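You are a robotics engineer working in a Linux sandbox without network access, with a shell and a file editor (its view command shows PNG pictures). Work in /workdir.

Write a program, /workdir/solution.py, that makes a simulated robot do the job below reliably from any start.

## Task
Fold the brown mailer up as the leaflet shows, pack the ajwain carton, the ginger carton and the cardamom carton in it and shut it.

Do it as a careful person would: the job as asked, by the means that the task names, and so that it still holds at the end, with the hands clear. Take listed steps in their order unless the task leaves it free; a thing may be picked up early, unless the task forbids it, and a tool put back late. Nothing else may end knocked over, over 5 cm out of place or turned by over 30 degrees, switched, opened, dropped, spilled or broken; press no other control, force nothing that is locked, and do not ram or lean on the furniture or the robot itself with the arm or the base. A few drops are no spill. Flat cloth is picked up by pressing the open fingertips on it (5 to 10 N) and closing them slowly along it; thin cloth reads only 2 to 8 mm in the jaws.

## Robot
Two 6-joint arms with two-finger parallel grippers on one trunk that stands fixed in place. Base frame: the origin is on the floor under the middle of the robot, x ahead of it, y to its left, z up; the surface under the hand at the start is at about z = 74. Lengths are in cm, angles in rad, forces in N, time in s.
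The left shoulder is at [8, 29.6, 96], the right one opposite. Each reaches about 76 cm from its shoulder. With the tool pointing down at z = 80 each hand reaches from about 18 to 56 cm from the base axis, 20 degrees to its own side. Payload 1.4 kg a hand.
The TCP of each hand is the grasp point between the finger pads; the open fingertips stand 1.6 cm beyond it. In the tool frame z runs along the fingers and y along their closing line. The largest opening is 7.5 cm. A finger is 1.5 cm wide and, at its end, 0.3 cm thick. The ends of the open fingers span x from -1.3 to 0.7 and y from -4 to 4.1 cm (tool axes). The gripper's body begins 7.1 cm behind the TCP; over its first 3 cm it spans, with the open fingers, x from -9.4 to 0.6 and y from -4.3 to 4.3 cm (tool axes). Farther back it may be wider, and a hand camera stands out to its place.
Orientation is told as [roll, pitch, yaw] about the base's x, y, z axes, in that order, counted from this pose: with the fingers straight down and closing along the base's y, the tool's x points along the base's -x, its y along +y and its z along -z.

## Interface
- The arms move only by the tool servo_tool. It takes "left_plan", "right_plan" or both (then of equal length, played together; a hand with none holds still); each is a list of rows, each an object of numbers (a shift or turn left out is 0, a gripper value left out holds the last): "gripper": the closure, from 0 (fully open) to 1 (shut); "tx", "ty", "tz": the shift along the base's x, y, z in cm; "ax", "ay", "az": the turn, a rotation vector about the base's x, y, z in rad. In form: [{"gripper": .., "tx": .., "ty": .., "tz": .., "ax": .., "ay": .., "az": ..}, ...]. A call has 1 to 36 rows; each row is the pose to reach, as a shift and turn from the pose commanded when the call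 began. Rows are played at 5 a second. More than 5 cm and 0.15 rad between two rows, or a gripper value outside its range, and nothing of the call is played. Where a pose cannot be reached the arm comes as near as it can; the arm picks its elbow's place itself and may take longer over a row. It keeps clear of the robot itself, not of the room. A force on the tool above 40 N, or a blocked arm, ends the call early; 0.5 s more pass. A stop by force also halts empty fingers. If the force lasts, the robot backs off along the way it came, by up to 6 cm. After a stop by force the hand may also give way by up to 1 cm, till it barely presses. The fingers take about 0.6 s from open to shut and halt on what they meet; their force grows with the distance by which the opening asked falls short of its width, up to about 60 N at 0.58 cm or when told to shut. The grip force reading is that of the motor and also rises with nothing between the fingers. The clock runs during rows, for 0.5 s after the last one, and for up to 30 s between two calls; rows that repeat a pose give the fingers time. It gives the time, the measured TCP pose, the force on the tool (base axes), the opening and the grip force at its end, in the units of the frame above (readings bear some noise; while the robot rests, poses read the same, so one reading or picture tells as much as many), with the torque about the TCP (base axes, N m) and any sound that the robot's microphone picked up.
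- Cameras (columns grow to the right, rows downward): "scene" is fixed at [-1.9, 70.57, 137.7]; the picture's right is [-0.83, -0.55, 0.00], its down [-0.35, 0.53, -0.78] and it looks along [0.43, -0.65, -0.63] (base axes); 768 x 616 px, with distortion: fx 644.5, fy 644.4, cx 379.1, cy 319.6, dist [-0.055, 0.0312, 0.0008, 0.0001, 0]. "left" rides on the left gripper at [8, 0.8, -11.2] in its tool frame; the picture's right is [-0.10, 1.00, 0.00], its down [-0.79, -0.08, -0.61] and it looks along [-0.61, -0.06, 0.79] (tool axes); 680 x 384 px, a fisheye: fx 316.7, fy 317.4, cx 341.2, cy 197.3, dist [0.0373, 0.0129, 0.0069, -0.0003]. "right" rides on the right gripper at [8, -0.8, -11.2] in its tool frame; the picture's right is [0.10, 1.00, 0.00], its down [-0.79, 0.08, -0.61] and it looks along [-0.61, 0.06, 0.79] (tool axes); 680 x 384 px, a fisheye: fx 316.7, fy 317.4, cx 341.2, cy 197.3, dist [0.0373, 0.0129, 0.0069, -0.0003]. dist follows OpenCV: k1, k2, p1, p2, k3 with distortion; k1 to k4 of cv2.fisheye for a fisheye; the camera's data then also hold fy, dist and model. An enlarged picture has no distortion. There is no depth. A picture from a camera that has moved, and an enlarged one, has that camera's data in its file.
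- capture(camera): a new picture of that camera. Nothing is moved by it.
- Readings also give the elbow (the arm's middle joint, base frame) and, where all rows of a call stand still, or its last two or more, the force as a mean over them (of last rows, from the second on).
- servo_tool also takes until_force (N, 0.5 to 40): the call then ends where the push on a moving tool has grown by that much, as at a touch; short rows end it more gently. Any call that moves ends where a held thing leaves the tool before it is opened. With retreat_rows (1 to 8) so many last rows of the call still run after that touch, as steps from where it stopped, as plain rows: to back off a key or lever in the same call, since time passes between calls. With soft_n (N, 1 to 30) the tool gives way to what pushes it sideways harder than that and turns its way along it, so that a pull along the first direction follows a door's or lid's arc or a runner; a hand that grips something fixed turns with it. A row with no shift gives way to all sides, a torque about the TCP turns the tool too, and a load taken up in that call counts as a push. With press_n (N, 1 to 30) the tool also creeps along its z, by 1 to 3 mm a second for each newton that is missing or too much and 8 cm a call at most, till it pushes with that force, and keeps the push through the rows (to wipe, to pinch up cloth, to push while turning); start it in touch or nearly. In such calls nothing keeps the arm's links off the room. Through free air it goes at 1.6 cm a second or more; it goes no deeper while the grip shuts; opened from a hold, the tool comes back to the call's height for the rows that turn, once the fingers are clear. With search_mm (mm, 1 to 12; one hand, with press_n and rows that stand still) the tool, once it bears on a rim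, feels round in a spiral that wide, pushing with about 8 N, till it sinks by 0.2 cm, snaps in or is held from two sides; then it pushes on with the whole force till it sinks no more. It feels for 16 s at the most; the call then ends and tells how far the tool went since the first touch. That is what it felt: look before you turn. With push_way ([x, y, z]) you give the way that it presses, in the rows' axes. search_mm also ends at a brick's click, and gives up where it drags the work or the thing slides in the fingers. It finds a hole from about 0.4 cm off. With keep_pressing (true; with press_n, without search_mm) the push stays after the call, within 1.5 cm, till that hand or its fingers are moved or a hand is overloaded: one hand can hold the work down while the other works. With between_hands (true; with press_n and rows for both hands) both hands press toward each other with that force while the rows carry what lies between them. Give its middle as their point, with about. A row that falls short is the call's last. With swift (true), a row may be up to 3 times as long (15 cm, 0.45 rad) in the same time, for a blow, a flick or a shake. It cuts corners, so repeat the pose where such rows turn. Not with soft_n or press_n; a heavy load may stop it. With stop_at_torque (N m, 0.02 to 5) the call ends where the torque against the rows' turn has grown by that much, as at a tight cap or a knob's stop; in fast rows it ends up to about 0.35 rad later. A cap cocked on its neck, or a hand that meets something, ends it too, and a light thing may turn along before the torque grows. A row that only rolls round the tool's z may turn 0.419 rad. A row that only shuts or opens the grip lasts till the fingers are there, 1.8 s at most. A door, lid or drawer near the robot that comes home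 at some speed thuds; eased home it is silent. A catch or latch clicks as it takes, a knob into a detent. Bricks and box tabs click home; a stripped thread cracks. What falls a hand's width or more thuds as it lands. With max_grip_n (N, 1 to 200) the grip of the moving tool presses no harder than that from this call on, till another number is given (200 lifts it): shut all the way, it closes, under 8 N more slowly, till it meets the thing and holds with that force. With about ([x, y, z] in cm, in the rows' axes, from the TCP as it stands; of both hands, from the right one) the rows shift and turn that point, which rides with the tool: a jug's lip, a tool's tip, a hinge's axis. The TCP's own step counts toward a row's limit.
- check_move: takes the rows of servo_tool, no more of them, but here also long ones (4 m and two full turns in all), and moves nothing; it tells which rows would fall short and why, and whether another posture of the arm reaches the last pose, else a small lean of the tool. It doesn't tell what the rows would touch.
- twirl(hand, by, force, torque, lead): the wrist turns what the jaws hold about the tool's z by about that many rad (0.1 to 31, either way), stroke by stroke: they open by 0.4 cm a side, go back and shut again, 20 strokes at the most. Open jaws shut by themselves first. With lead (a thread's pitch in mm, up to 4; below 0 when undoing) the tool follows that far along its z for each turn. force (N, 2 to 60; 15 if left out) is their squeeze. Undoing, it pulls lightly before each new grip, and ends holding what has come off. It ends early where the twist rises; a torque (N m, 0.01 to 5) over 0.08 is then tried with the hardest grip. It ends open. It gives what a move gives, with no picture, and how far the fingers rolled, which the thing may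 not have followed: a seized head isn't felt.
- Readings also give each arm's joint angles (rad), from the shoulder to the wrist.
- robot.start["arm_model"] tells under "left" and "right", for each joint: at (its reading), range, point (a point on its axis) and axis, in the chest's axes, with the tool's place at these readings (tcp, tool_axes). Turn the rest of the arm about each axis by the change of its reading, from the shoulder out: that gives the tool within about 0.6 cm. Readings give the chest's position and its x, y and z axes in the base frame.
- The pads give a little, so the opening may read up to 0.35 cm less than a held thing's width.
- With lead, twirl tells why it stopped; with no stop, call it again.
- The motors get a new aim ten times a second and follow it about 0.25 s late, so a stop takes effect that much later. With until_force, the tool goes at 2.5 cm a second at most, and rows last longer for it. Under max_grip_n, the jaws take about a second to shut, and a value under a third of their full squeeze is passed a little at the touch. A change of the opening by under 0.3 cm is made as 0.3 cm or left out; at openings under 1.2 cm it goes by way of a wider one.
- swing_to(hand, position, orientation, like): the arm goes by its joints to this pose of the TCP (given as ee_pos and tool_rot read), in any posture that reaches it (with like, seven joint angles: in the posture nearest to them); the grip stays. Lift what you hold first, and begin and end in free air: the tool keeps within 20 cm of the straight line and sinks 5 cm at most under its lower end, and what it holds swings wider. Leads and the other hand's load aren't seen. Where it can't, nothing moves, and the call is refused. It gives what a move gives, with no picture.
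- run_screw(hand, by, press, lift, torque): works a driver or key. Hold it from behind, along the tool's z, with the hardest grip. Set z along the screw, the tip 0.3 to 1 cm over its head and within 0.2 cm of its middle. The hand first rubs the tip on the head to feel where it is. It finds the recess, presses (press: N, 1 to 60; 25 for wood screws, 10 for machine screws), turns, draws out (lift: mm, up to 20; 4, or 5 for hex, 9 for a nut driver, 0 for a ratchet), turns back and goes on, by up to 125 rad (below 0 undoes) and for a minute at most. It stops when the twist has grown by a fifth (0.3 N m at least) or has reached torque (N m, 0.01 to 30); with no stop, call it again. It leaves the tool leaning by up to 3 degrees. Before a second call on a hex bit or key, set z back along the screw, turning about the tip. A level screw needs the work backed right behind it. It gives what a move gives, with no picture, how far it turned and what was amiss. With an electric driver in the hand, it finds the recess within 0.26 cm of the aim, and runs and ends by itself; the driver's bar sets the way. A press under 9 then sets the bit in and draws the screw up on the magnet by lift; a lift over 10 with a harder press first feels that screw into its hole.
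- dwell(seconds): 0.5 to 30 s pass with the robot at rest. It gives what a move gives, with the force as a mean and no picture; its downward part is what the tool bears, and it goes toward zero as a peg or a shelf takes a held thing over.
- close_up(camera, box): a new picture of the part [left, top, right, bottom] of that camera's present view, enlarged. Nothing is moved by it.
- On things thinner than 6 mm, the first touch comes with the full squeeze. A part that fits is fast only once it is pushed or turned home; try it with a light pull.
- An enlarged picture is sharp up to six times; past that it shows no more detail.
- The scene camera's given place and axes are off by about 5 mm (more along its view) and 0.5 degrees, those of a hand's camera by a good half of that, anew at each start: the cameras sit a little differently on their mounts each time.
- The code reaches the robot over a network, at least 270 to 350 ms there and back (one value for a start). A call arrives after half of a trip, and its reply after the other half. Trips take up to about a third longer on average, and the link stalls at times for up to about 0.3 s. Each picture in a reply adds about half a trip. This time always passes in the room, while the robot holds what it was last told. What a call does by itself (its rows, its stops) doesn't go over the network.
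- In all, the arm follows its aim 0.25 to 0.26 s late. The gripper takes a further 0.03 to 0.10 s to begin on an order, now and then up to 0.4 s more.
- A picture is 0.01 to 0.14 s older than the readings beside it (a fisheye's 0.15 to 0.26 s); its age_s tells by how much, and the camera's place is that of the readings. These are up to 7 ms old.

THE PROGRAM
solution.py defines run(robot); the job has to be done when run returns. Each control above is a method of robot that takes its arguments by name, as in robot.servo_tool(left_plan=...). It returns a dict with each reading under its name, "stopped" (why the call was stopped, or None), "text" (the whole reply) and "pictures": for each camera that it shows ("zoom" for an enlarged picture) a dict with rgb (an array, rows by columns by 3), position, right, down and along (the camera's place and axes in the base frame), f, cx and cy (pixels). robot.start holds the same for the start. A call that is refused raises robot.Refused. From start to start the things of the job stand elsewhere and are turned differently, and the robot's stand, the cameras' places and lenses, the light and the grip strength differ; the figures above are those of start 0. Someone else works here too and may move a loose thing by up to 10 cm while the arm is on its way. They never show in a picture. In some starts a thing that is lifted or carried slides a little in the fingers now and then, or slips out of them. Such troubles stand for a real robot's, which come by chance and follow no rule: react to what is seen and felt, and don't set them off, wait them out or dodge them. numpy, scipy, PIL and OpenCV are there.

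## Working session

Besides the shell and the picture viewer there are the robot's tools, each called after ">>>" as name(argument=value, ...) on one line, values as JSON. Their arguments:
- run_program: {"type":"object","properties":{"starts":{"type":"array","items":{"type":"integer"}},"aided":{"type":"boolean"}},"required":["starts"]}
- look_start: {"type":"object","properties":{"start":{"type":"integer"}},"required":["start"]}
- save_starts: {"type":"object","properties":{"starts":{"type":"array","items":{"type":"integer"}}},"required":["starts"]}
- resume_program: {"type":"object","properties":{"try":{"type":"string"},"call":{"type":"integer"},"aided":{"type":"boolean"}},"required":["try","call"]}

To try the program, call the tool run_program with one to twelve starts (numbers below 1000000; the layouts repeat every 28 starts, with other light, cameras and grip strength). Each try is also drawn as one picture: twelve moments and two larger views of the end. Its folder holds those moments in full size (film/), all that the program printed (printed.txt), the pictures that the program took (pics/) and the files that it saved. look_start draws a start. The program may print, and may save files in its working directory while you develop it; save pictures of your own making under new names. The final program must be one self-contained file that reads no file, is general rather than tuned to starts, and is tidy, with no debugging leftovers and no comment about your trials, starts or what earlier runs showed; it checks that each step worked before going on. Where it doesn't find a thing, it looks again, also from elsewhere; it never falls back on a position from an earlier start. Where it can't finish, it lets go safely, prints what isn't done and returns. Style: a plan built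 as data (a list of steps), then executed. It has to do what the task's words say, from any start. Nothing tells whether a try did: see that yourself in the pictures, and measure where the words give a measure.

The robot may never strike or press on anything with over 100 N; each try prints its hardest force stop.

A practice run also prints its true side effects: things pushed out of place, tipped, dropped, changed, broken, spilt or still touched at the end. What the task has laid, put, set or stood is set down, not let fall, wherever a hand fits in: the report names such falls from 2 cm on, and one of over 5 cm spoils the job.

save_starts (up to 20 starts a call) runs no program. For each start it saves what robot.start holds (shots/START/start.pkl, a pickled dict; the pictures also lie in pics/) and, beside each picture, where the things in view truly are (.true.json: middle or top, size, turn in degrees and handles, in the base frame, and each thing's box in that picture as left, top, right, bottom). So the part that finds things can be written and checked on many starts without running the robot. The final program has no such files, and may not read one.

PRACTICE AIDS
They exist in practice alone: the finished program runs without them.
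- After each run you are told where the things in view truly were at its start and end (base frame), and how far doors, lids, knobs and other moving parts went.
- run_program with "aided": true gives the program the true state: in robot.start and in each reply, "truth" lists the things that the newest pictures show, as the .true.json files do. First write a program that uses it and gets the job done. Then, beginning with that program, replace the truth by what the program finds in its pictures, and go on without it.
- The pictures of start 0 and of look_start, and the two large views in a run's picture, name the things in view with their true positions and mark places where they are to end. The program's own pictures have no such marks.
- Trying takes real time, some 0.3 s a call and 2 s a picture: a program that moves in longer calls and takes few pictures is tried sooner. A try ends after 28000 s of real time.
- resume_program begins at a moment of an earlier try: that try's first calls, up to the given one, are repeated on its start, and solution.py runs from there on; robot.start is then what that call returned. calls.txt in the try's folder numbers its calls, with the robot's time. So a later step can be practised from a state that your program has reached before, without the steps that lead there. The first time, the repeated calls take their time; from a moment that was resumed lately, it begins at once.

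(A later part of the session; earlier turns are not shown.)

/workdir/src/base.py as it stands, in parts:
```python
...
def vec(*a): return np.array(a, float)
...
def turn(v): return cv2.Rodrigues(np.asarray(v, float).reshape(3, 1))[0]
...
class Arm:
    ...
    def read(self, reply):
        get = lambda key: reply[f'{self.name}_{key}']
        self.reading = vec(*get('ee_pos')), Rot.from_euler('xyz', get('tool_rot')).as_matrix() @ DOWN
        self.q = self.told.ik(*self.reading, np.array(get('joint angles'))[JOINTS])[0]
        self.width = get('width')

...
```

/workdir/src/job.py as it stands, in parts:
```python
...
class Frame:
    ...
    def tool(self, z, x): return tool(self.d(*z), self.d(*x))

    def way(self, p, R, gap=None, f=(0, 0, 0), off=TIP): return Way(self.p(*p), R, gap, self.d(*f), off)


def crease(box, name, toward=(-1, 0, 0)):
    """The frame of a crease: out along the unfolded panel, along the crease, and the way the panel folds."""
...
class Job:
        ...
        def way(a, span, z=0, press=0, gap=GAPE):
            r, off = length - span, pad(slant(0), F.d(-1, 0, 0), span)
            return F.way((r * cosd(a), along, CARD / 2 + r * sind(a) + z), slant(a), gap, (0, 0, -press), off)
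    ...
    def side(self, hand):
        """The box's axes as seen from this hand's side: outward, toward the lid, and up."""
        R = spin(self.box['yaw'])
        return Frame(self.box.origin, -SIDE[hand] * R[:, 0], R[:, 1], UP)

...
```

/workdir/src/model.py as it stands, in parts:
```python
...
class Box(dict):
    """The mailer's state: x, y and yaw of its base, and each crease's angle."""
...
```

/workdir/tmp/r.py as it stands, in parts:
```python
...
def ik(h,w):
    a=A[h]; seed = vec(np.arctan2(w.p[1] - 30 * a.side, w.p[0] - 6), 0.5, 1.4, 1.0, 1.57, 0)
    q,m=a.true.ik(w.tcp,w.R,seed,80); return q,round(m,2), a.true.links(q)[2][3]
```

```bash
cd /workdir; cat src/job.py
```

```text
# ---- The job ----
class Frame:
    """Axes to work in; they may be a mirror image, so that one motion serves both sides."""
    def __init__(self, origin, *axes):
        self.origin, self.A = origin, np.column_stack(axes)

    def p(self, *a): return self.origin + self.A @ vec(*a)
    def d(self, *a): return self.A @ vec(*a)
    def of(self, p): return (p - self.origin) @ self.A
    def tool(self, z, x): return tool(self.d(*z), self.d(*x))

    def way(self, p, R, gap=None, f=(0, 0, 0), off=TIP): return Way(self.p(*p), R, gap, self.d(*f), off)


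def crease(box, name, toward=(-1, 0, 0)):
    """The frame of a crease: out along the unfolded panel, along the crease, and the way the panel folds."""
    parent, at, way, _ = PANELS[name]
    R = box.panels()[0][NAMES.index(parent)]
    out = R @ vec(*way, 0)
    along = np.cross(R[:, 2], out)
    return Frame(box.point(parent, *at), out, along * np.sign(along @ toward), R[:, 2])


def stance(hand, inward=0, forward=0, yaw=0):
    """Fingers down, then pointing inward and forward by these angles; yaw swings the camera to the hand's own side."""
    s = SIDE[hand]
    return tool((tand(forward), -s * tand(inward), -1), (-cosd(yaw), s * sind(yaw), 0))


def pad(R, side, gap, x=0.0):
    """The end of the pad that lies toward side, in the tool frame."""
    return TIP + (x, np.sign(R[:, 1] @ side) * gap / 2, 0)


# Tool poses for the survey: ahead of and beside the blank, height, and the stance.
SURVEY = [(-4, 24, 22, 0, 0, 0), (-4, 14, 20, 10, 0, 70), (4, 20, 13, 0, -10, 100), (0, 0, 12, 25, -8, 85),
          (6, 16, 10, 35, 0, 25), (-7, 14, 9, 50, 20, 10), (-6, 3, 14, 0, 15, 0), (-2, 8, 16, 15, 20, -30)]


HOME = (40, 0)


class Job:
    def __init__(self, robot):
        self.bot = Bot(robot)
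        self.arm = self.bot.arm
        self.box = None

    # -- moving about --
    def go(self, hand, *ways, **options): self.bot.move({hand: list(ways)}, **options)

    def rest(self, hand): return Way((34, 36 * SIDE[hand], TABLE + 22), stance(hand, yaw=30), GAPE)

    def park(self, *hands): self.bot.move({h: [self.rest(h)] for h in hands})

    def eased(self, hand, way):
        """The waypoint, with the tool leaning away from the shoulder as far as the arm needs to reach it."""
        axis = unit(np.cross(way.p - (6, 30 * SIDE[hand], 0), UP))
        for lean in range(0, 50, 4):
            leaning = way.but(R=turn(axis * np.radians(lean)) @ way.R)
            if self.arm[hand].reaches(leaning): return leaning
        return way

    def settle(self, hand, way, within=0.15, rounds=3):
        """Brings the tool to the waypoint, making up for what the readings say it falls short."""
        arm, extra = self.arm[hand], np.zeros(3)
        for _ in range(rounds):
            miss = way.p - arm.tip()
            if norm(miss) < within: break
            extra += 0.8 * miss
            self.go(hand, way.but(extra), hold=1)

    # -- finding the blank, and each arm's true kinematics --
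    def survey(self):
        start = self.bot.robot.start['pictures']
        first = [View(start['scene'])] + [View(start[h], self.arm[h]) for h in HANDS]
        box, score = spot_blank(first)
        if score < 0.5: raise Trouble('the blank is not in view')
        box = fit(first[:1], box, dict(x=3, y=3, yaw=6), reaches=(24, 12, 6, 3))[0]
        middle, views = box.point('base', 0, 4), []
        for hand in HANDS:
            s, arm = SIDE[hand], self.arm[hand]
            self.park(*HANDS)
            for ahead, beside, height, *angles in SURVEY:
                p = np.clip(middle[0] + ahead, 32, 48), s * np.clip(s * middle[1] + beside, -2, 32), TABLE + height
                way = Way(p, stance(hand, *angles), GAPE)
                if arm.reaches(way):
                    self.go(hand, way, hold=1)
                    views.append(self.bot.photo(hand))
        self.park(*HANDS)
        self.box = self.calibrate(views, box)
        self.views = views

    def calibrate(self, views, box):
        seen = []
        for v in views:
            _, (shift,), (edges,), solution = fit([v], box, {}, play=(2.0, 0.08), reaches=(40, 30, 20, 12, 8, 4, 3))
            scale = np.repeat((2.0, 0.08), 3)
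            spread = np.linalg.inv(solution.jac.T @ solution.jac) * np.outer(scale, scale) + np.diag(np.repeat((0.08, 0.003), 3) ** 2)
            share = edges.found.sum() / max(1, len(edges.found))
            log('view', v.hand, edges.found.sum(), round(share, 2), np.round(shift[:3], 1), np.round(np.degrees(shift[3:]), 1))
            if edges.found.sum() > 60: seen.append((v, v.moved(shift), np.linalg.cholesky(np.linalg.inv(spread)).T))
        prior = np.r_[.02, .02, .02, .06, .03, .04, 1.2, .5, .3, .006, .015, .005, .3, .3, .3, .005, .005, .005]
        scale = np.r_[1.0, 1.0, 0.8, prior, prior]

        def misses(y):
            x = y * scale
            Q, out = spin(x[2]), []
            part = dict(zip(HANDS, x[3:].reshape(2, -1)))
            chain = {h: self.arm[h].told.adjusted(part[h]) for h in HANDS}
            for v, fitted, weight in seen:
                at, axes = v.placed(chain[v.hand].fk(v.q), part[v.hand][12:])
                at = Q.T @ (at - box.origin - (*x[:2], 0)) + box.origin
                m = weight @ np.r_[at - fitted.at, rotvec((axes @ Q).T @ fitted.axes)]
                out.append(m / (1 + (m @ m) / 30) ** 0.25)
            return np.r_[np.concatenate(out), y]
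        solution = least_squares(misses, np.zeros(len(scale)), max_nfev=30)
        x = solution.x * scale
        log('calib', np.round(norm(solution.fun[:-len(scale)].reshape(-1, 6), axis=1), 1))
        for h, part in zip(HANDS, x[3:].reshape(2, -1)):
            arm = self.arm[h]
            arm.true, arm.mount = arm.told.adjusted(part), part[12:]
            p, R = arm.true.fk(arm.goal)
            arm.aim = Way(p + R @ TIP, R, arm.aim.gap)
            log(h, np.round(np.degrees(part[:6]), 1), np.round(part[6:9], 1), np.round(part[12:15], 2))
        return box.changed(dict(x=x[0], y=x[1], yaw=x[2]))

    # -- sliding the blank --
    def drag(self, goal, spots, posture):
        """Two fingertips press on the card at their spots, and take the box to the goal."""
        by = {k: goal[k] - self.box[k] for k in ('x', 'y', 'yaw')}
        stages = [self.box.changed({k: d * t for k, d in by.items()}) for t in np.linspace(0, 1, 9)]
        paths = {}
        for h, spot in spots.items():
            P = np.array([b.point('base', *spot, CARD + 0.1) for b in stages])
            heading = np.gradient(P, axis=0)
            pull = 5.5 * heading / (norm(heading, axis=1)[:, None] + 0.02) - 10 * UP
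            paths[h] = [Way(p, posture(h, p, b), 0, f) for p, b, f in zip(P, stages, pull)]
        self.bot.move({h: [p[0].but(UP * z, f=(0, 0, 0)) for z in (10, 2)] for h, p in paths.items()})
        self.bot.move({h: [p[0].but(f=(0, 0, 0)), p[0].but(f=-10 * UP)] + p for h, p in paths.items()}, step=1.5, hold=2)
        trace(self, 'slid')
        self.bot.move({h: [p[-1].but(UP * z, f=(0, 0, -f), p=self.arm[h].tip()) for z, f in ((0, 6), (0.5, 0), (10, 0))]
                       for h, p in paths.items()})
        self.box = goal

    def place(self, x, y, yaw):
        """Slides the flat blank to this pose, with a hand on either side of its middle."""
        for _ in range(5):
            by = np.clip(1.1 * wrap(yaw - self.box['yaw']), -68, 68)
            if norm(self.box.origin[:2] - (x, y)) < 1.5 and abs(by) < 6: return
            goal = self.box.changed(dict(yaw=by))
            goal = goal.changed(dict(zip('xy', vec(x, y, 0) + spin(yaw) @ vec(0, 3, 0) - goal.point('base', 0, 3))))
            spots = {h: (0, 3) + (spin(-self.box['yaw'] - by / 2) @ vec(0, 12 * SIDE[h], 0))[:2] for h in HANDS}
            self.drag(goal, spots, lambda h, p, b: stance(h, 12, np.interp(p[0], (44, 60), (0, 26)), 55))
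            self.look()
        raise Trouble('the blank does not slide to its place')

    def lay_across(self):
        side = 1 if cosd(self.box['yaw']) < 0 else -1
        self.place(41, 7 * side, -90 - 70 * side)

    def hands(self):
        """The hand on the front wall's side, and the hand on the lid's."""
        return HANDS if cosd(self.box['yaw']) < 0 else HANDS[::-1]

    def by_front(self, hand, box, gap, height):
        """The jaws astride the front wall, toward this hand's end of it."""
        u = SIDE[hand] * spin(box['yaw'])[:, 0]
        return Way(box.point('base', -4 * SIDE[hand], -5.7, height), tool(0.3 * u - UP, -u), gap)

    def turn_to_face(self):
        """Takes the box by its front wall and turns it till that wall faces the robot."""
        other, hand = self.hands()
        grip = lambda box, gap, r=5.0: self.by_front(hand, box, gap, r)
        by = dict(x=HOME[0] - self.box['x'], y=HOME[1] - self.box['y'], yaw=wrap(-90 - self.box['yaw']))
        stages = [self.box.changed({k: d * t for k, d in by.items()}) for t in np.linspace(0, 1, 9)]
        self.park(other)
        self.go(hand, self.eased(hand, grip(self.box, 6, 10)), grip(self.box, 6))
        self.go(hand, grip(self.box, 0), hold=4, max_grip_n=30)
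        trace(self, 'gripped')
        self.go(hand, *[grip(b, 0) for b in stages], step=2, hold=1)
        trace(self, 'turned')
        self.box = stages[-1]
        self.go(hand, grip(self.box, 5), hold=2, max_grip_n=200)
        self.go(hand, grip(self.box, 5, 10))
        self.look()

    # -- folding --
    def hold(self, hand, p, R, via=()):
        """Shut fingers press the base down at p."""
        way = Way(p + UP * 0.25, R, 0)
        way = self.eased(hand, way)
        self.go(hand, *[self.eased(hand, w) for w in (*via, way.but(UP * 10), way.but(UP * 2))])
        self.go(hand, way, way.but(f=-22 * UP), step=1.0)

    def unhold(self, hand, height=10):
        free = self.arm[hand].aim.but(f=(0, 0, 0))
        self.go(hand, free, *[self.eased(hand, free.but(UP * z)) for z in (1.5, height)])

    def prise(self, hand, F, length, along, angle=36):
        """Starts a flat flap: one finger presses at its crease, the other squeezes its edge, and the hand rolls it up."""
        arm = self.arm[hand]
        slant = lambda a: F.tool((sind(a - 2.3), 0, -cosd(a - 2.3)), (0, 1, 0))

        def way(a, span, z=0, press=0, gap=GAPE):
            r, off = length - span, pad(slant(0), F.d(-1, 0, 0), span)
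            return F.way((r * cosd(a), along, CARD / 2 + r * sind(a) + z), slant(a), gap, (0, 0, -press), off)
        span = GAPE - 1.3
        self.go(hand, way(0, span, 10), way(0, span, 1.5), hold=1)
        self.go(hand, way(0, span), way(0, span, 0, 20), step=1.0)
        self.go(hand, way(0, span, 0, 20, 5), hold=5, max_grip_n=14)
        trace(self, f'pinched {arm.width}')
        span = arm.width
        self.go(hand, *[way(a, span, 0, 20, 5) for a in np.linspace(0, angle, 9)], hold=10)
        trace(self, 'prised')
        self.go(hand, *[way(a, span, 0, 20, 5) for a in (angle - 10, angle - 18)])
        self.go(hand, way(angle - 18, span, 0, 20), hold=2, max_grip_n=200)
        self.go(hand, way(angle - 18, span), way(angle - 18, span, 1.5).but(F.d(0.8, 0, 0)), way(0, span, 10))

    def arc(self, F, along, knots, R, gap=0, behind=0.3):
        """Waypoints for a fingertip behind a panel. Each knot: the panel's angle, the radius, the push on its face,
        and the push toward its crease."""
        ways = []
        for one, two in zip(knots, knots[1:]):
            for a, r, face, inward in np.linspace(one, two, 2 + int(abs(two[0] - one[0]) / 8))[bool(ways):]:
                Q = turn(vec(0, -np.radians(a), 0))
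                ways.append(F.way(Q @ vec(r, along, -behind), R(a), gap, Q @ vec(-inward, 0, face)))
        return ways

    def slip_under(self, hand, F, length, along, R):
        """Shut fingers slide along the table, under the raised edge of a flap."""
        way = lambda r, z, f=(0, 0, 0): F.way((length + r, along, z), R, 0, f)
        self.go(hand, way(3, 9), way(1.6, 1.2))
        self.go(hand, way(1.3, 0.15, (0, 0, -2)), way(-1, 0.15, (-3, 0, -1)), step=0.7)
        trace(self, 'under')

    def sweep(self, hand, ways, parts=1, step=1.5, **options):
        for part in np.array_split(np.array(ways), parts):
            self.go(hand, *part, step=step, **options)
            if parts > 1: trace(self)

    def wait(self, seconds): self.bot.reply = self.bot.robot.dwell(seconds=seconds)

    def start_front(self):
        hand, holder = self.hands()
        F = crease(self.box, 'front')
        self.hold(holder, F.p(-10.5, 3, 0), F.tool((tand(48), 0, -1), (0, 1, 0)))
        self.prise(hand, F, 7.25, 4)
        self.unhold(holder)

    def start_tuck(self):
        holder, hand = self.hands()
        F = crease(self.box, 'tuck')
        self.go(hand, F.way((0, 3, 10), F.tool((0, 0, -1), (0, 1, 0)), GAPE))
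        B = crease(self.box, 'back')
        self.hold(holder, B.p(-6.5, -2, 0), B.tool((tand(54), 0, -1), (0, 1, 0)))
        self.prise(hand, F, 6.59, 2)

    def overfold(self, hand, F, along, R, angle):
        """A fingertip behind a wall takes it on, past upright, holds it there till the crease has set, and lets it back."""
        arc = lambda *knots: self.arc(F, along, knots, lambda a: R)
        far = (angle, 6.1, np.interp(angle, (128, 144, 160), (3.5, 12, 19)), 0)
        ways = arc((70, 6, 3.5, 0), (128, 6.1, 3.5, 0), far)
        self.sweep(hand, ways)
        trace(self, 'over')
        way = ways[-1]
        for _ in range(3):
            r, _, z = F.of(self.arm[hand].tip())
            short = angle - 3 - atand(z, r)
            if abs(short) < 1.5: break
            way = way.but(f=way.f * (1 + np.clip(0.5 * short / norm(way.f), -0.3, 0.3)))
            self.go(hand, way, hold=2)
            trace(self, f'short {short:.1f}')
        self.wait(12)
        self.sweep(hand, arc(far, (128, 6.1, 3.5, 0), (100, 6, 0.5, 0), (60, 6, 0, 0)))
        self.go(hand, F.way((12, along + 1, 8), R))

    def raise_back(self):
        holder, hand = self.hands()
        F = crease(self.box, 'back')
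        R = F.tool((-1, -0.5, -0.78), (0, 1, 0))
        arc = lambda *knots: self.arc(F, 2, knots, lambda a: R)
        self.slip_under(hand, F, 24.85, 2, R)
        self.sweep(hand, arc((1.5, 23.7, 0, 2), (12, 23.5, 0.7, 0), (40, 23.1, 1, 0), (115, 23.1, 1, 0), (50, 23.1, 0, 0)), step=3.5)
        self.sweep(hand, arc((50, 23.1, 0, 0), (45, 6, 0, 0), (70, 6, 3.5, 0)), step=2.5)
        self.overfold(hand, F, 2, R, 153)
        self.unhold(holder, 4)

    def raise_front(self):
        hand, holder = self.hands()
        F = crease(self.box, 'front')
        R, upright = F.tool((-1, -0.15, -0.7), (0, 1, 0)), F.tool((0, 0, -1), (0, 1, 0))
        self.go(hand, F.way((10, 3, 8), R))
        self.hold(holder, F.p(-8.2, -3, 0), upright, [F.way(p, upright) for p in ((-25, 17, 20), (-5, 17, 20), (-5.5, 4, 13))])
        trace(self, 'holds')
        self.slip_under(hand, F, 7.25, 3, R)
        self.sweep(hand, self.arc(F, 3, [(6, 6.2, 1, 3), (25, 6.1, 4.5, 3), (50, 6, 3.5, 0), (70, 6, 3.5, 0)], lambda a: R))
        self.overfold(hand, F, 3, R, 153)
        self.unhold(holder)
        self.look()

    def side(self, hand):
        """The box's axes as seen from this hand's side: outward, toward the lid, and up."""
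        R = spin(self.box['yaw'])
        return Frame(self.box.origin, -SIDE[hand] * R[:, 0], R[:, 1], UP)

    def steady(self, hand, out=5.3):
        """This hand reaches in between the walls and holds the base down."""
        S = self.side(hand)
        R = S.tool((0, 0.3, -1), (0, -1, 0))
        if self.arm[hand].aim.f[2] > -10: self.hold(hand, S.p(out, -0.7, CARD / 2), R, [S.way((13, -4, 13), R, 0)])

    def fold_ears(self, hand):
        S, holder = self.side(hand), OTHER[hand]
        R = S.tool((-1, 0, -1.15), (0, -0.1, 1))
        outside = lambda v, z=6: S.way((19, v, z), R, 0)
        if self.arm[hand].aim.f[2] < -10: self.unhold(hand)
        self.go(hand, outside(-6, 14))
        self.steady(holder)
        for wall in ('front', 'back'):
            F = crease(self.box, f'{hand} {wall} ear', UP)
            arc = lambda *knots: [w.but(UP * (TABLE + 2.1 - w.p[2])) for w in self.arc(F, 5.65 + 2, knots, lambda a: R, behind=0.55)]
            begin = (self.box[f'{hand} {wall} ear'] - 28, 4.6, 0, 0)
            start = arc(begin, (0, 4.2, 0, 0))[0]
            self.go(hand, start.but(S.d(7, 0, 1)), start)
            self.sweep(hand, arc(begin, (begin[0] + 24, 4.3, 0, 0), (15, 4.3, 1.7, 0), (90, 4.4, 1.7, 0), (150, 4.3, 1.7, 0)), 3)
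            self.wait(4)
            self.sweep(hand, arc((150, 4.3, 1.7, 0), (120, 4.4, 0, 0), (60, 4.6, 0, 0)))
            self.go(hand, outside(0, 5))
            trace(self, wall)
            self.look()
        self.go(hand, outside(-3, 14))

    def true_up(self, hand):
        """Nudges the back and the front in from outside, till they stand upright."""
        S = self.side(hand)
        R = S.tool((-1, 0, -0.85), (0, -0.1, 1))
        self.steady(OTHER[hand])
        self.go(hand, S.way((20, -2, 12), R, 0))
        for s in (1, -1):
            way = lambda u, v, z, f=0: S.way((u, v * s, z), R, 0, (0, -f * s, 0))
            self.go(hand, way(19, 4, 6), way(17, 9, 4.5), way(8, 8.8, 4))
            self.go(hand, way(8, 7.2, 4), way(8, 6.2, 4, 3), step=1, hold=2)
            trace(self, 'nudged')
            self.go(hand, way(8, 8.5, 4), way(17, 9, 4.5))
        self.go(hand, S.way((20, -3, 13), R))
        trace(self, 'trued')

    def start_side(self, hand):
        """The other hand lifts the box by its front, and a finger gets under the side's flap."""
        S, holder = self.side(hand), OTHER[hand]
        under = lambda u, z: S.way((u, -2.8, z), S.tool((-sind(55), 0.3, -cosd(55)), (0, -1, 0)), 0)
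        for h in HANDS:
            if self.arm[h].aim.f[2] < -10: self.unhold(h, 12)
        self.go(hand, under(20, 14), under(28, 9), under(27.5, 1))
        grip = lambda gap, r=5.0: self.by_front(holder, self.box, gap, r)
        self.go(holder, grip(5, 11), grip(5))
        self.go(holder, grip(0), hold=4, max_grip_n=30)
        self.go(holder, grip(0, 7), hold=1)
        trace(self, f'lifted {ST["T"]["brown mailer"]["centre"]}')
        self.go(hand, under(27, 0.4), under(24, 0.4), step=1.5)
        self.go(holder, grip(0, 5.1), step=1, hold=1)
        self.go(holder, grip(5, 5.1), hold=2, max_grip_n=200)
        self.go(holder, grip(5, 11))
        self.steady(holder)
        trace(self, 'under')

    def roll_side(self, hand):
        S, F, v = self.side(hand), crease(self.box, f'{hand} outer'), 2.8
        R = lambda tilt, lean=40: S.tool((-sind(tilt), tand(lean), -cosd(tilt)), (0, -1, 0))
        self.sweep(hand, self.arc(F, -v, [(2, 14.1, 0, 0), (14, 14, 1, 0), (40, 13.8, 1, 0), (100, 13.6, 1, 0)],
                                  lambda a: R(55, np.interp(a, (15, 70), (17, 40)))), step=2.5)
        trace(self, 'up')
        ways = []
        for angle, r, tilt, gap in ((115, 5.9, 50, 1), (140, 5.7, 28, 6.5), (165, 5.5, 15, 7.5), (190, 5.5, 10, 7.2),
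                                    (215, 5.5, 5, 5.6), (238, 5.6, 0, 4), (255, 5.7, 0, 2.6)):
            Q = turn(vec(0, -np.radians(angle), 0))
            p = vec(9.5, v, 7.9) + Q @ vec(r, 0, -0.5)
            ways.append(S.way(p, R(tilt), gap, Q @ vec(0, 0, 2.4 * (angle < 200)), pad(R(tilt), S.d(-1, 0, 0), gap)))
        for w in ways: self.sweep(hand, [w]); trace(self)

    def lock_side(self, hand):
        """The jaws squeeze the inner wall home, and the root of a finger presses its tabs into their slots."""
        S, arm, clicks = self.side(hand), self.arm[hand], self.bot.clicks
        R = S.tool((0, tand(40), -1), (0, -1, 0))
        foot = lambda gap, f=0: S.way((9.4, -2.3, 7.7 if f else 8.7), R, gap, (0, 0, -f), (0.5, 0, -5.9))
        self.go(hand, foot(2.6))
        for _ in range(8):
            self.go(hand, foot(0), hold=7)
            home = arm.width < 1.1
            self.go(hand, foot(arm.width + 0.5), hold=3)
            trace(self, ang(self, hand))
            if home: break
        for gap, f in ((1.35, 16), (0, 20), (1.35, 20), (0, 26), (1.35, 26), (0, 26), (1.35, 26)):
            if self.bot.clicks > clicks: break
            self.go(hand, foot(gap, f), hold=6)
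            trace(self, f'pressed {f} ' + ang(self, hand))
        self.go(hand, foot(1.4, 12), hold=3)
        self.go(hand, foot(1.4), foot(4), hold=2)
        self.go(hand, foot(4).but(S.d(0, -3, 8)))

    def fold_wing(self, hand):
        """One finger takes the wing round, the other gets behind the lid, and the jaws crease it."""
        S, F = self.side(hand), crease(self.box, f'{hand} wing', UP)

        def way(out, n, gap=GAPE, ahead=0):
            R = F.tool((-1, -tand(35), -tand(ahead)), (0, 1, 0))
            return F.way((out, 19.0, n), R, gap, off=pad(R, F.d(0, 0, 1), gap))
        if self.arm[hand].aim.f[2] < -10: self.unhold(hand, 12)
        self.go(hand, S.way((16, -4, 16), S.tool((-0.5, 0, -1), (0, -1, 0)), 0), way(10, 6, 0))
        self.steady(OTHER[hand], 3.2)
        self.go(hand, way(9, -2.5, 0, 10), way(4.7, -2.5, 0, 10))
        for w in ((4.5, 2, 0, 5), (3.6, 4.8, 4), (2, 5.8), (0, 5.6), (-2, 4.7), (-3.5, 3.8)):
            self.go(hand, way(*w), step=1.5); trace(self)
        self.go(hand, way(-4.2, 3.0, 4.5), way(-4.5, 2.1, 2.3), step=0.7, hold=2)
        trace(self, f'creased {self.arm[hand].width}')
        self.wait(10)
        self.go(hand, way(-4.2, 3.0, 4.5), way(-2.5, 4.6), way(1, 5.5), way(6, 6.5), step=1.5)
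        self.go(hand, way(10, 6, 0))

    def fold_tuck(self, hand):
        """The jaws take the tuck flap from the side and turn it on its crease."""
        S = self.side(hand)
        F = crease(self.box, 'tuck', S.d(1, 0, 0))

        def way(angle, gap, u=6.0):
            Q = turn(vec(0, -np.radians(angle), 0))
            return F.way(Q @ (4.2, u, 0), F.tool(Q @ (-0.5, -1, 0), Q @ (1, 0, 0)), gap)
        first = self.box['tuck']
        self.steady(OTHER[hand])
        self.go(hand, S.way((16, -4, 18), S.tool((-0.5, 0, -1), (0, -1, 0)), 5), way(first, 5, 12))
        self.go(hand, way(first, 5), step=2)
        self.go(hand, way(first, 0), hold=4, max_grip_n=20)
        trace(self, f'pinched {self.arm[hand].width}')
        self.go(hand, *[way(a, 0) for a in np.linspace(first, 115, 14)], hold=10)
        trace(self, 'folded')
        self.go(hand, *[way(a, 0) for a in np.linspace(115, 65, 7)])
        self.go(hand, way(65, 3), hold=2, max_grip_n=200)
        self.go(hand, way(65, 3, 13), step=2)

    def close_lid(self, hand):
        """One finger bends the tuck flap down, the other comes behind the lid, and they lead the flap in."""
        S = self.side(hand)
        for h in HANDS:
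            if self.arm[h].aim.f[2] < -10: self.unhold(h, 12)
        self.go(OTHER[hand], self.side(OTHER[hand]).way((14, -5, 17), stance(OTHER[hand], 20)), self.rest(OTHER[hand]))

        def way(lid, tuck, gap, pitch, off=0.0):
            box = self.box.changed(dict(lid=lid - self.box['lid'], tuck=tuck - self.box['tuck']))
            R = S.tool((-0.2, tand(pitch), -1), (1, 0, 0))
            return Way(box.point('tuck', -SIDE[hand], 23.91 + 3.4, -off), R, gap, off=pad(R, S.d(0, -1, 0), gap))
        lid, tuck = self.box['lid'], self.box['tuck']
        self.go(hand, S.way((12, -4, 24), stance(hand, 10, 15, 60), 0), way(lid, tuck, 0, 20, 3))
        for w in ((lid, tuck, 0, 20), (lid + 3, 90, 2, 12), (0, 105, 6.5, 5), (12, 112, 5.5, 0), (25, 116, 4.2, 0), (35, 119, 3.7, 3),
                  (45, 119, 3.7, 12), (55, 119, 3.7, 22), (65, 119, 3.7, 30)):
            self.go(hand, way(*w), step=1, hold=1); trace(self, self.arm[hand].width)
        self.go(hand, way(65, 100, 6, 25), hold=3); trace(self, 'opened')
        self.go(hand, way(65, 100, 6, 25).but(UP * 7)); trace(self, 'left')
        top = lambda z, f=0: S.way((0, -3, z), stance(hand, 0, 10, 30), 0, (0, 0, -f))
        self.go(hand, top(17), top(13))
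        self.go(hand, top(7.6), top(7.6, 5), step=1, hold=3); trace(self, 'pressed')
        self.wait(8)
        self.go(hand, top(7.6), top(15))
        self.wait(5)
```

```bash
cd /workdir; cat src/plan.py src/dev.py mk.py last.sh tmp/mz.py tmp/r.py tmp/t3.py
```

```text
PLAN = [('survey',), ('lay_across',), ('start_front',), ('start_tuck',), ('raise_back',), ('raise_front',), ('turn_to_face',),
        ('fold_ears', 'right'), ('fold_ears', 'left'), ('start_side', 'left'), ('true_up', 'left'), ('roll_side', 'left'), ('lock_side', 'left'),
        ('start_side', 'right'), ('roll_side', 'right'), ('lock_side', 'right'),
        ('look',), ('fold_tuck', 'right'), ('look',), ('fold_wing', 'right'), ('look',), ('fold_wing', 'left'), ('look',), ('close_lid', 'left')]


import builtins, pickle, base64, zlib, traceback, time
np.set_printoptions(precision=2, suppress=True, linewidth=200)
SHORT={'front wall':('F','front'),'back wall':('B','back'),'lid':('Lid','lid'),'tuck flap':('Tk','tuck')}
for _s in HANDS:
    for _n,_k,_m in (('front ear','fe','front ear'),('back ear','be','back ear'),('outer wall','o','outer'),('wall top','t','top'),('inner wall','i','inner'),('lid wing','w','wing')): SHORT[f'{_s} {_n}']=(_s[0]+_k,f'{_s} {_m}')
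def log(*a):
    with open('log.txt', 'a') as f: builtins.print(*a, file=f)
class Proxy:
    def __init__(s, r, st): s.r, s.st, s.start, s.Refused = r, st, r.start, r.Refused; s.see(r.start)
    def see(s, rep):
        for t in rep.get('truth', []): s.st['T'][t['name']] = t
        if 'time' in rep: s.st['t'] = rep['time']
        for line in rep.get('text', '').split('\n'):
            if line.strip() and not re.match(r'(time|left|right|chest|stopped|truth|picture|camera|taken|[0-9.]+ times)', line): log('   TEXT', line[:150])
    def __getattr__(s, n):
        def call(**k):
            s.st['n'] += 1; rep = getattr(s.r, n)(**k); s.see(rep); return rep
        return call
ST = dict(n=0, T={}, ang={}, fix=None, t=0, pos=None)
def true_box(job):
    T = ST['T']; m = T.get('brown mailer')
    if not m: return None
    b = Box(*m['centre'][:2], m['yaw'])
    for n, (_, k) in SHORT.items(): b[k] = T.get('brown mailer ' + n, {}).get('now', 0)
    if ST['fix'] is None: ST['fix'] = (b.origin, job.box.origin, job.box['yaw'] - b['yaw'])
    o0, o1, dy = ST['fix']; b['x'], b['y'], _ = o1 + spin(dy) @ (b.origin - o0); b['yaw'] += dy
    return b
def ang(job, hand):
    T=ST['T']; return ' '.join(f'{k}{T[f"brown mailer {n}"]["now"]}' for k,n in (('o',hand+' outer wall'),('t',hand+' wall top'),('i',hand+' inner wall'),('F','front wall'),('B','back wall')))
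def peek(job, *cams):
    for c in cams: job.bot.robot.capture(camera=c)
def trace(job, tag=''):
    o = f'  {tag}'; f = lambda a, n=1: ','.join(f'{x:.{n}f}' for x in a).replace('-0.0', '0')
    b = true_box(job) if job.box else None
    if b:
        R = spin(job.box['yaw']); d = (b.origin - job.box.origin) @ R; dy = wrap(b['yaw'] - job.box['yaw']); m = ST['T']['brown mailer']
        pos = f" M{f(d[:2])} y{dy:.0f}" + (f" tilt{m['tilt']}" if m['tilt'] else '')
        if pos != ST['pos']: o += pos; ST['pos'] = pos
        for s, k in SHORT.values():
            if abs(b[k] - ST['ang'].get(s, 0)) > .9: o += f' {s}={b[k]:.0f}'; ST['ang'][s] = b[k]
    if job.box:
        R = spin(job.box['yaw'])
        for h, a in job.arm.items():
            key = tuple(np.round(a.tip() * 2))
            if key == ST.get(h): continue
            ST[h] = key; o += f" |{h[0]} {f((a.tip()-job.box.origin)@R)} e{f((a.tip()-a.aim.p)@R)} P{f(a.push()@R,0)}"
            if norm(a.push()) > 7 and a.aim.f[2] > -5: o += f" raw{f(-vec(*job.bot.reply[h + '_contact_force'])@R,0)}"
            if abs(a.width - a.aim.gap) > .15: o += f' w{a.width}'
    log(o)
def cheat(job, *a, **k):
    job.box = true_box(job); log('  look', {k: round(float(job.box[k]), 1) for k in ('x', 'y', 'yaw')})
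if not hasattr(Job, 'look'): Job.look = cheat
def snap(job, P=None, rad=18):
    v = View(ST['scene']); P = job.box.origin + UP * 7 if P is None else P; u = v.pixel(P); s = rad * v.lens['f'] / norm(P - v.at)
    job.bot.robot.close_up(camera='scene', box=[int(x) for x in (max(0, u[0] - s), max(0, u[1] - s * .8), min(768, u[0] + s), min(616, u[1] + s * .8))])
def run(robot):
    first = 0
    if STATE:
        job, st, first = pickle.loads(zlib.decompress(base64.b64decode(STATE)))
        ST.update(st); j = Job.__new__(Job); j.__dict__ = job['job']; job_bot = Bot.__new__(Bot); job_bot.reply = job['reply']; job_bot.clicks = 0
        job_bot.arm = j.arm = {h: revive(a) for h, a in job['arm'].items()}; job_bot.robot = Proxy(robot, ST); j.bot = job_bot
        j.__dict__.update({k: revive(v) for k, v in j.__dict__.items() if k not in ('bot', 'arm')}); job = j
    else:
        ST['scene'] = dict(robot.start['pictures']['scene'], rgb=np.zeros((2, 2, 3), 'u1')); job = Job(Proxy(robot, ST))
    for i, (name, *args) in enumerate(PLAN + [('',)]):
        if i < first: continue
        state = dict(job={k: freeze(v) for k, v in job.__dict__.items() if k not in ('bot', 'arm', 'views')}, reply={k: v for k, v in job.bot.reply.items() if k != 'pictures'}, arm={h: freeze(a) for h, a in job.arm.items()})
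        pickle.dump((state, ST, i), open(f'ck{i}.pkl', 'wb'))
        if i >= STOP or not name: break
        log(f"[{i}] {name} {args or ''} call {ST['n']} t={ST['t']:.0f}")
        try: getattr(job, name)(*args)
        except Exception as e:
            log('FAIL', repr(e) if isinstance(e, Trouble) else traceback.format_exc()[-900:]); trace(job, 'fail'); snap(job); return
        trace(job, 'end')
    snap(job)
def freeze(o):
    if type(o).__name__ == 'Box': return ('@', 'Box', dict(o))
    if type(o).__name__ in ('Arm', 'Chain', 'Way', 'Frame'): return ('@', type(o).__name__, {k: freeze(v) for k, v in o.__dict__.items()})
    if type(o) is dict: return {k: freeze(v) for k, v in o.items()}
    return o
def revive(o):
    if type(o) is tuple and len(o) == 3 and type(o[0]) is str and o[0] == '@':
        c = globals()[o[1]]
        if c is Box: b = Box(); b.update(o[2]); return b
        x = c.__new__(c); x.__dict__ = {k: revive(v) for k, v in o[2].items()}; return x
    if type(o) is dict: return {k: revive(v) for k, v in o.items()}
    return o
#!/usr/bin/env python3
"""mk.py [stop] | mk.py run step [stop] : builds the development solution.py"""
import sys,glob,base64,zlib,pickle,py_compile,os
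os.chdir('/workdir'); a=sys.argv[1:]; state=None; stop=999
if len(a)>=2:
    d=sorted(glob.glob('runs/*'))[-1] if a[0]=='-' else glob.glob(f'runs/*{a[0]}*')[-1] if '_' in a[0] else glob.glob(f'runs/{int(a[0]):03d}_*')[0]
    raw=open(f'{d}/ck{a[1]}.pkl','rb').read(); state=base64.b64encode(zlib.compress(raw)).decode()
    print('resume',os.path.basename(d),'call',pickle.loads(raw)[1]['n']); a=a[2:]
if a: stop=int(a[0])
src=''.join(open(f'src/{f}.py').read() for f in('base','model','vision','job','plan','exp','dev'))
open('solution.py','w').write(src+f'STATE={state!r}\nSTOP={stop}\n'); py_compile.compile('solution.py',doraise=True)
#!/bin/bash
# prints of the last N runs
cd /workdir; for d in $(ls -d runs/* | sort -V | tail -${1:-1}); do echo "== $d"; cat $d/log.txt $d/printed.txt 2>/dev/null | tail -${2:-200}| cut -c1-${3:-260}; cp $d/film.png tmp/film.png; done; date
import cv2,glob,numpy as np,sys,os
# montage: run pattern cols width [indices]
runs=sorted(glob.glob('runs/*'),key=lambda s:int(s.split('/')[1].split('_')[0]))
d=runs[int(sys.argv[1])] if sys.argv[1][0]=='-' else glob.glob(f'runs/{sys.argv[1]}_*')[0]
f=sorted(sum([glob.glob(f'{d}/pics/*{p}*.png') for p in sys.argv[2].split(',')],[]),key=lambda s:int(os.path.basename(s).split('_')[0])); n=int(sys.argv[3]); w=int(sys.argv[4])
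if len(sys.argv)>5: f=eval('f['+sys.argv[5]+']') if ':' in sys.argv[5] else [f[int(i)] for i in sys.argv[5].split(',')]
ims=[]; h=max(int(w*cv2.imread(x).shape[0]/cv2.imread(x).shape[1]) for x in f)
for x in f:
    im=cv2.imread(x); im=cv2.resize(im,(w,int(w*im.shape[0]/im.shape[1])),interpolation=cv2.INTER_AREA); im=(255*(im/255.)**0.75).astype('u1')
    im=np.vstack([im,np.zeros((h-im.shape[0],w,3),'u1')]); cv2.putText(im,os.path.basename(x)[:-4],(3,15),0,0.5,(0,255,255),1); ims.append(im)
while len(ims)%n: ims.append(ims[0]*0)
cv2.imwrite('tmp/a.jpg',np.vstack([np.hstack(ims[i:i+n]) for i in range(0,len(ims),n)]))
import pickle
for f in('base','model','vision','job'): exec(open(f'src/{f}.py').read())
np.set_printoptions(precision=2,suppress=True,linewidth=170)
st=pickle.load(open('shots/23/start.pkl','rb')); A={h:Arm(h,st) for h in HANDS}
def ik(h,w):
    a=A[h]; seed = vec(np.arctan2(w.p[1] - 30 * a.side, w.p[0] - 6), 0.5, 1.4, 1.0, 1.57, 0)
    q,m=a.true.ik(w.tcp,w.R,seed,80); return q,round(m,2), a.true.links(q)[2][3]
exec(open('tmp/r.py').read())
box=Box(41,0,-90); box.update(front=89,back=89,lid=-20)
F=crease(box,'left wing',UP)
for g in (20,30,40):
  for fw in (0,12,22):
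    R=F.tool((-1,-tand(g),-tand(fw)),(0,1,0))
    print(g,fw,[ (lambda r:(r[0] if i==1 else '',float(r[1])))(ik('left',F.way((o,19,n),R,gp,off=pad(R,F.d(0,0,1),gp)))) for i,(o,n,gp) in enumerate(((10,-2,0),(4.7,-2,0),(0,5.6,7.5),(-3.5,3.8,7.5),(-4.5,2.1,2.3)))])
```

```bash
cd /workdir; ls runs | tail -6; cat runs/077*/log.txt | tail -40 | cut -c1-200; cat runs/078*/log.txt | cut -c1-200; ls runs/077*/pics runs/077*/; python3 - <<'E'
import json
for t in json.load(open('shots/23/pics/000_scene.true.json')) if True else []:
    print(t if isinstance(t,str) else {k:v for k,v in t.items() if k!='box'})
E
```

```text
073_start23
074_start23
075_start23
076_start23
077_start23
078_start23
[16] look  call 190 t=474
  look {'x': 40.1, 'y': 0.6, 'yaw': -89.7}
  end M0.0,0.0 y0
[17] fold_wing ['left'] call 190 t=474
   F=89 B=90 Lid=-11 lw=17 |l -13.2,5.6,12.8 e0.0,0,-1.0 P-2,-3,1 |r 3.1,-1.1,0.5 e-0.1,-0.4,0.1 P1,-0,-21
   lw=47 |l -12.9,3.3,13.9 e-0.6,0.3,-0.7 P2,-2,0
   lw=71 |l -11.2,1.9,14.3 e-0.5,-0.1,-0.6 P2,-1,0
   Lid=-14 lw=93 |l -9.2,2.0,14.2 e-0.5,-0.2,-0.7 P2,-0,-0
   Lid=-18 lw=116 |l -7.2,2.7,14.3 e-0.4,-0.4,-0.4 P2,1,-1
   lw=135 |l -5.6,3.6,13.8 e-0.4,-0.3,-0.5 P1,-0,-0
  creased 2.34 lw=156 |l -4.8,5.3,13.0 e-0.6,-0.2,-0.8 P1,-2,-0
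  end Lid=-19 lw=93 |l -18.9,1.6,14.3 e-0.2,-0.2,-0.7 P2,0,-1
[18] look  call 205 t=513
  look {'x': 40.1, 'y': 0.6, 'yaw': -89.7}
  end
[19] fold_wing ['right'] call 205 t=513
   rw=15 |l -3.2,-1.1,0.3 e0.0,-0.4,-0.1 P-0,0,-23 |r 13.5,5.8,12.6 e0.3,-0.1,-1.2 P1,-4,2
   rw=46 |r 12.9,3.5,13.8 e0.6,0.3,-1.0 P0,-5,3
   Lid=-12 rw=68 |r 11.3,2.4,14.2 e0.5,0.1,-0.9 P0,-4,2
   Lid=-14 rw=91 |r 9.2,2.3,13.8 e0.5,-0.1,-1.2 P1,-4,2
   Lid=-18 rw=117 |r 7.1,3.0,14.0 e0.4,-0.3,-0.8 P1,-3,2
   rw=135 |r 5.7,3.8,13.7 e0.5,-0.4,-0.7 P0,-3,1
  creased 2.38 B=89 Lid=-19 rw=156 |r 4.7,5.5,12.9 e0.5,-0.3,-1.0 P1,-4,0
  end rw=93 |r 18.9,1.8,14.4 e0.2,-0.3,-0.8 P-0,-2,1
[16] look  call 190 t=474
  look {'x': 40.1, 'y': 0.6, 'yaw': -89.7}
  end M0.0,0.0 y0
[17] fold_tuck ['right'] call 190 t=474
  pinched 2.87 |r 6.2,9.2,21.3 e0.2,-0.2,-0.8 P3,-5,-0 w2.87
FAIL Trouble('the right hand cannot reach [45. -5. 91.]')
  fail
runs/077_start23/:
calls.txt
ck16.pkl
ck17.pkl
ck18.pkl
ck19.pkl
ck20.pkl
film
film.png
log.txt
pics
printed.txt
solution.py

runs/077_start23/pics:
278_zoom.json
278_zoom.png
time_s
things
```

View /workdir/start0/pics/000_scene.png

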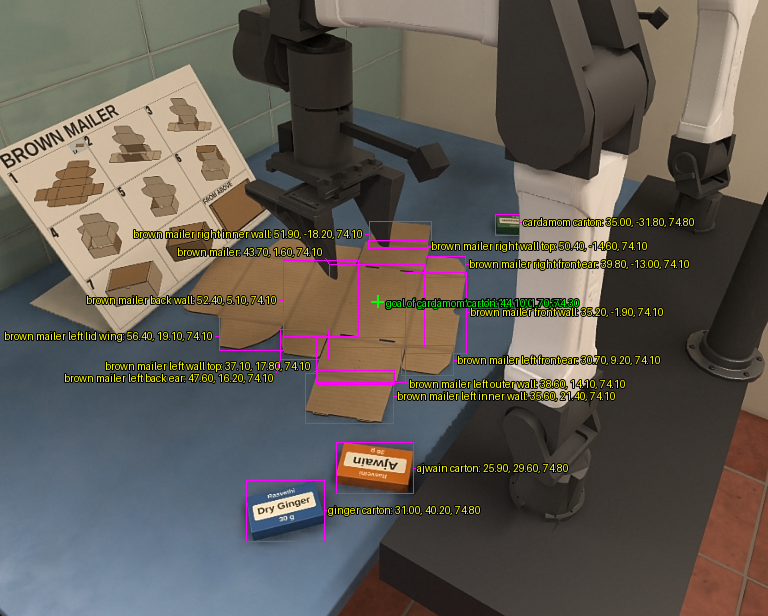

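View /workdir/runs/077_start23/pics/278_zoom.png

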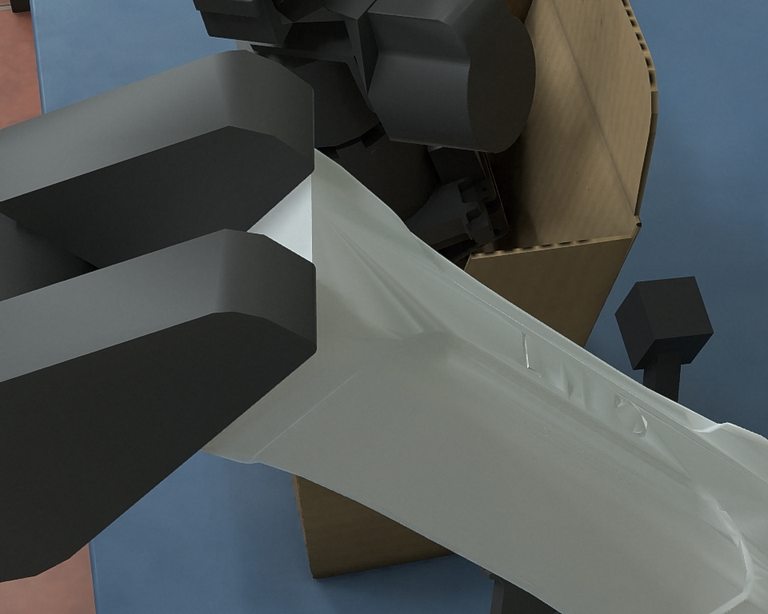

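```bash
cd /workdir; python3 - <<'E'
import json
d=json.load(open('shots/23/pics/000_scene.true.json'))
for t in d['things']:
    print({k:v for k,v in t.items() if k!='box'})
E
```

```text
{'name': 'brown mailer', 'centre': [43.7, -6.1, 74.1], 'size': [19.6, 11.3, 0.3], 'yaw': -81.0, 'tilt': 0, 'foot_top_z': [74.0, 74.3]}
{'name': 'ajwain carton', 'centre': [53.4, 18.2, 74.8], 'size': [8.5, 5.0, 1.7], 'yaw': 136.0, 'tilt': 0, 'foot_top_z': [74.0, 75.7]}
{'name': 'brown mailer inside', 'top': [44.1, -6.0, 74.3], 'size': [15.2, 8.6], 'yaw': -81.0}
{'name': 'ginger carton', 'centre': [44.7, 37.7, 74.8], 'size': [8.0, 4.8, 1.7], 'yaw': 56.0, 'tilt': 0, 'foot_top_z': [74.0, 75.7]}
{'name': 'cardamom carton', 'centre': [42.5, -41.9, 74.8], 'size': [7.5, 4.5, 1.6], 'yaw': -119.0, 'tilt': 0, 'foot_top_z': [74.0, 75.6]}
{'name': 'brown mailer left front ear', 'centre': [32.7, 4.3, 74.1], 'handles': [[32.8, 6.3, 74.1]], 'moves': 'turns', 'axis': [0.99, 0.16, 0.0], 'pivot': [32.9, 1.8, 74.1], 'now': -0.0, 'shut_open': [90.0, 0.0]}
{'name': 'brown mailer left inner wall', 'centre': [40.3, 15.1, 74.1], 'handles': [[39.8, 17.9, 74.1]], 'moves': 'turns', 'axis': [0.99, 0.16, 0.0], 'pivot': [40.9, 11.5, 74.1], 'now': 0.0, 'shut_open': [90.0, 0.0]}
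{'name': 'brown mailer left wall top', 'centre': [40.9, 11.2, 74.1], 'moves': 'turns', 'axis': [0.99, 0.16, 0.0], 'pivot': [41.0, 10.8, 74.1], 'now': 0.0, 'shut_open': [90.0, 0.0]}
{'name': 'brown mailer left outer wall', 'centre': [41.6, 7.3, 74.1], 'moves': 'turns', 'axis': [0.99, 0.16, 0.0], 'pivot': [42.1, 3.6, 74.1], 'now': -0.0, 'shut_open': [90.0, 0.0]}
{'name': 'brown mailer front wall', 'centre': [34.6, -7.6, 74.1], 'moves': 'turns', 'axis': [-0.16, 0.99, 0.0], 'pivot': [38.2, -7.0, 74.1], 'now': 0.0, 'shut_open': [90.0, 0.0]}
{'name': 'brown mailer right front ear', 'centre': [36.6, -19.4, 74.1], 'handles': [[37.3, -21.2, 74.1]], 'moves': 'turns', 'axis': [-0.99, -0.16, 0.0], 'pivot': [36.0, -16.9, 74.1], 'now': -0.0, 'shut_open': [90.0, 0.0]}
{'name': 'brown mailer right outer wall', 'centre': [45.9, -19.4, 74.1], 'moves': 'turns', 'axis': [-0.99, -0.16, 0.0], 'pivot': [45.3, -15.8, 74.1], 'now': -0.0, 'shut_open': [90.0, 0.0]}
{'name': 'brown mailer left back ear', 'centre': [50.8, 7.3, 74.1], 'handles': [[50.1, 9.1, 74.1]], 'moves': 'turns', 'axis': [0.99, 0.16, 0.0], 'pivot': [51.5, 4.8, 74.1], 'now': 0.0, 'shut_open': [90.0, 0.0]}
{'name': 'brown mailer right wall top', 'centre': [46.6, -23.3, 74.1], 'moves': 'turns', 'axis': [-0.99, -0.16, 0.0], 'pivot': [46.5, -23.0, 74.1], 'now': 0.0, 'shut_open': [90.0, 0.0]}
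{'name': 'brown mailer right inner wall', 'centre': [47.2, -27.2, 74.1], 'handles': [[47.6, -30.0, 74.1]], 'moves': 'turns', 'axis': [-0.99, -0.16, 0.0], 'pivot': [46.6, -23.6, 74.1], 'now': 0.0, 'shut_open': [90.0, 0.0]}
{'name': 'brown mailer back wall', 'centre': [52.9, -4.6, 74.1], 'moves': 'turns', 'axis': [0.16, -0.99, 0.0], 'pivot': [49.3, -5.2, 74.1], 'now': -0.0, 'shut_open': [90.0, 0.0]}
```

```bash
cd /workdir; tail -5 runs/078*/calls.txt | cut -c1-400; ls runs/078*/film runs/078*/pics; cat runs/078*/printed.txt | tail -5 | cut -c1-300; python3 - <<'E'
import cv2,glob,numpy as np
f=sorted(glob.glob('runs/078*/film/*'))
print(f)
E
```

```text
190 473.8 s servo_tool
191 479.0 s servo_tool
192 480.4 s servo_tool
193 482.3 s servo_tool
194 482.6 s close_up
runs/078_start23/film:
00_472s.png
01_472s.png
02_472s.png
03_472s.png
04_472s.png
05_472s.png
06_483s.png
07_483s.png
08_483s.png
09_483s.png
10_483s.png
11_483s.png

runs/078_start23/pics:
248_zoom.json
248_zoom.png
['runs/078_start23/film/00_472s.png', 'runs/078_start23/film/01_472s.png', 'runs/078_start23/film/02_472s.png', 'runs/078_start23/film/03_472s.png', 'runs/078_start23/film/04_472s.png', 'runs/078_start23/film/05_472s.png', 'runs/078_start23/film/06_483s.png', 'runs/078_start23/film/07_483s.png', 'runs/078_start23/film/08_483s.png', 'runs/078_start23/film/09_483s.png', 'runs/078_start23/film/10_483s.png', 'runs/078_start23/film/11_483s.png']
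```

```bash
cd /workdir; cat > tmp/t4.py <<'E'
exec(open('tmp/r.py').read())
box=Box(40,0.6,-90); box.update(front=89,back=90,lid=-19)
for hand in ('right',):
  j=Job.__new__(Job); j.box=box; S=j.side(hand)
  F=crease(box,'tuck',S.d(1,0,0))
  for k in (-0.7,-0.35,0,0.35):
    print('k',k)
    for a in (13,45,75,100,115,130):
        Q=turn(vec(0,-np.radians(a),0))
        print('  ',a,ik(hand,F.way(Q@(4.2,6,0),F.tool(Q@(k,-1,0),Q@(1,0,0)),0))[:2])
E
python3 tmp/t4.py
```

```text
k -0.7
   13 (array([0.16, 0.72, 1.31, 0.98, 0.61, 1.85]), np.float64(0.01))
   45 (array([0.19, 0.41, 1.92, 0.15, 0.71, 1.83]), np.float64(0.0))
   75 (array([ 0.21,  0.37,  2.3 , -0.64,  0.79,  1.74]), np.float64(0.0))
   100 (array([ 0.22,  0.58,  2.43, -1.32,  0.83,  1.62]), np.float64(0.0))
   115 (array([ 0.22,  0.78,  2.41, -1.54,  0.83,  1.54]), np.float64(4.27))
   130 (array([ 0.22,  0.95,  2.4 , -1.54,  0.82,  1.46]), np.float64(13.83))
k -0.35
   13 (array([0.12, 2.06, 0.03, 1.54, 0.29, 1.38]), np.float64(27.36))
   45 (array([ 0.15,  0.56,  1.92, -0.09,  0.42,  1.9 ]), np.float64(0.0))
   75 (array([ 0.16,  0.57,  2.15, -0.73,  0.47,  1.76]), np.float64(0.0))
   100 (array([ 0.16,  0.7 ,  2.22, -1.24,  0.5 ,  1.62]), np.float64(0.01))
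   115 (array([ 0.16,  0.81,  2.21, -1.52,  0.5 ,  1.54]), np.float64(0.0))
   130 (array([ 0.16,  0.92,  2.16, -1.54,  0.49,  1.45]), np.float64(5.35))
k 0
   13 (array([ 0.14,  0.94,  1.83, -1.07,  0.13,  2.06]), np.float64(21.8))
   45 (array([ 0.14,  0.89,  1.89, -1.14,  0.14,  2.06]), np.float64(11.53))
   75 (array([ 0.15,  0.88,  1.92, -1.21,  0.15,  2.06]), np.float64(1.93))
   100 (array([ 0.15,  0.88,  1.92, -1.22,  0.15,  1.73]), np.float64(0.01))
   115 (array([ 0.15,  0.88,  1.92, -1.22,  0.15,  1.46]), np.float64(0.0))
   130 (array([ 0.15,  0.88,  1.92, -1.22,  0.15,  1.2 ]), np.float64(0.01))
k 0.35
   13 (array([0.17, 1.61, 0.47, 1.54, 0.03, 0.42]), np.float64(20.46))
   45 (array([0.17, 1.59, 0.35, 1.54, 0.03, 0.1 ]), np.float64(17.29))
   75 (array([ 0.18,  1.53,  0.33,  1.54,  0.03, -0.26]), np.float64(14.46))
   100 (array([ 0.18,  1.47,  0.34,  1.54,  0.03, -0.59]), np.float64(12.73))
   115 (array([ 0.18,  1.45,  0.31,  1.54,  0.11, -0.78]), np.float64(14.42))
   130 (array([ 0.18,  1.43,  0.31,  1.54,  0.17, -0.96]), np.float64(11.39))
```

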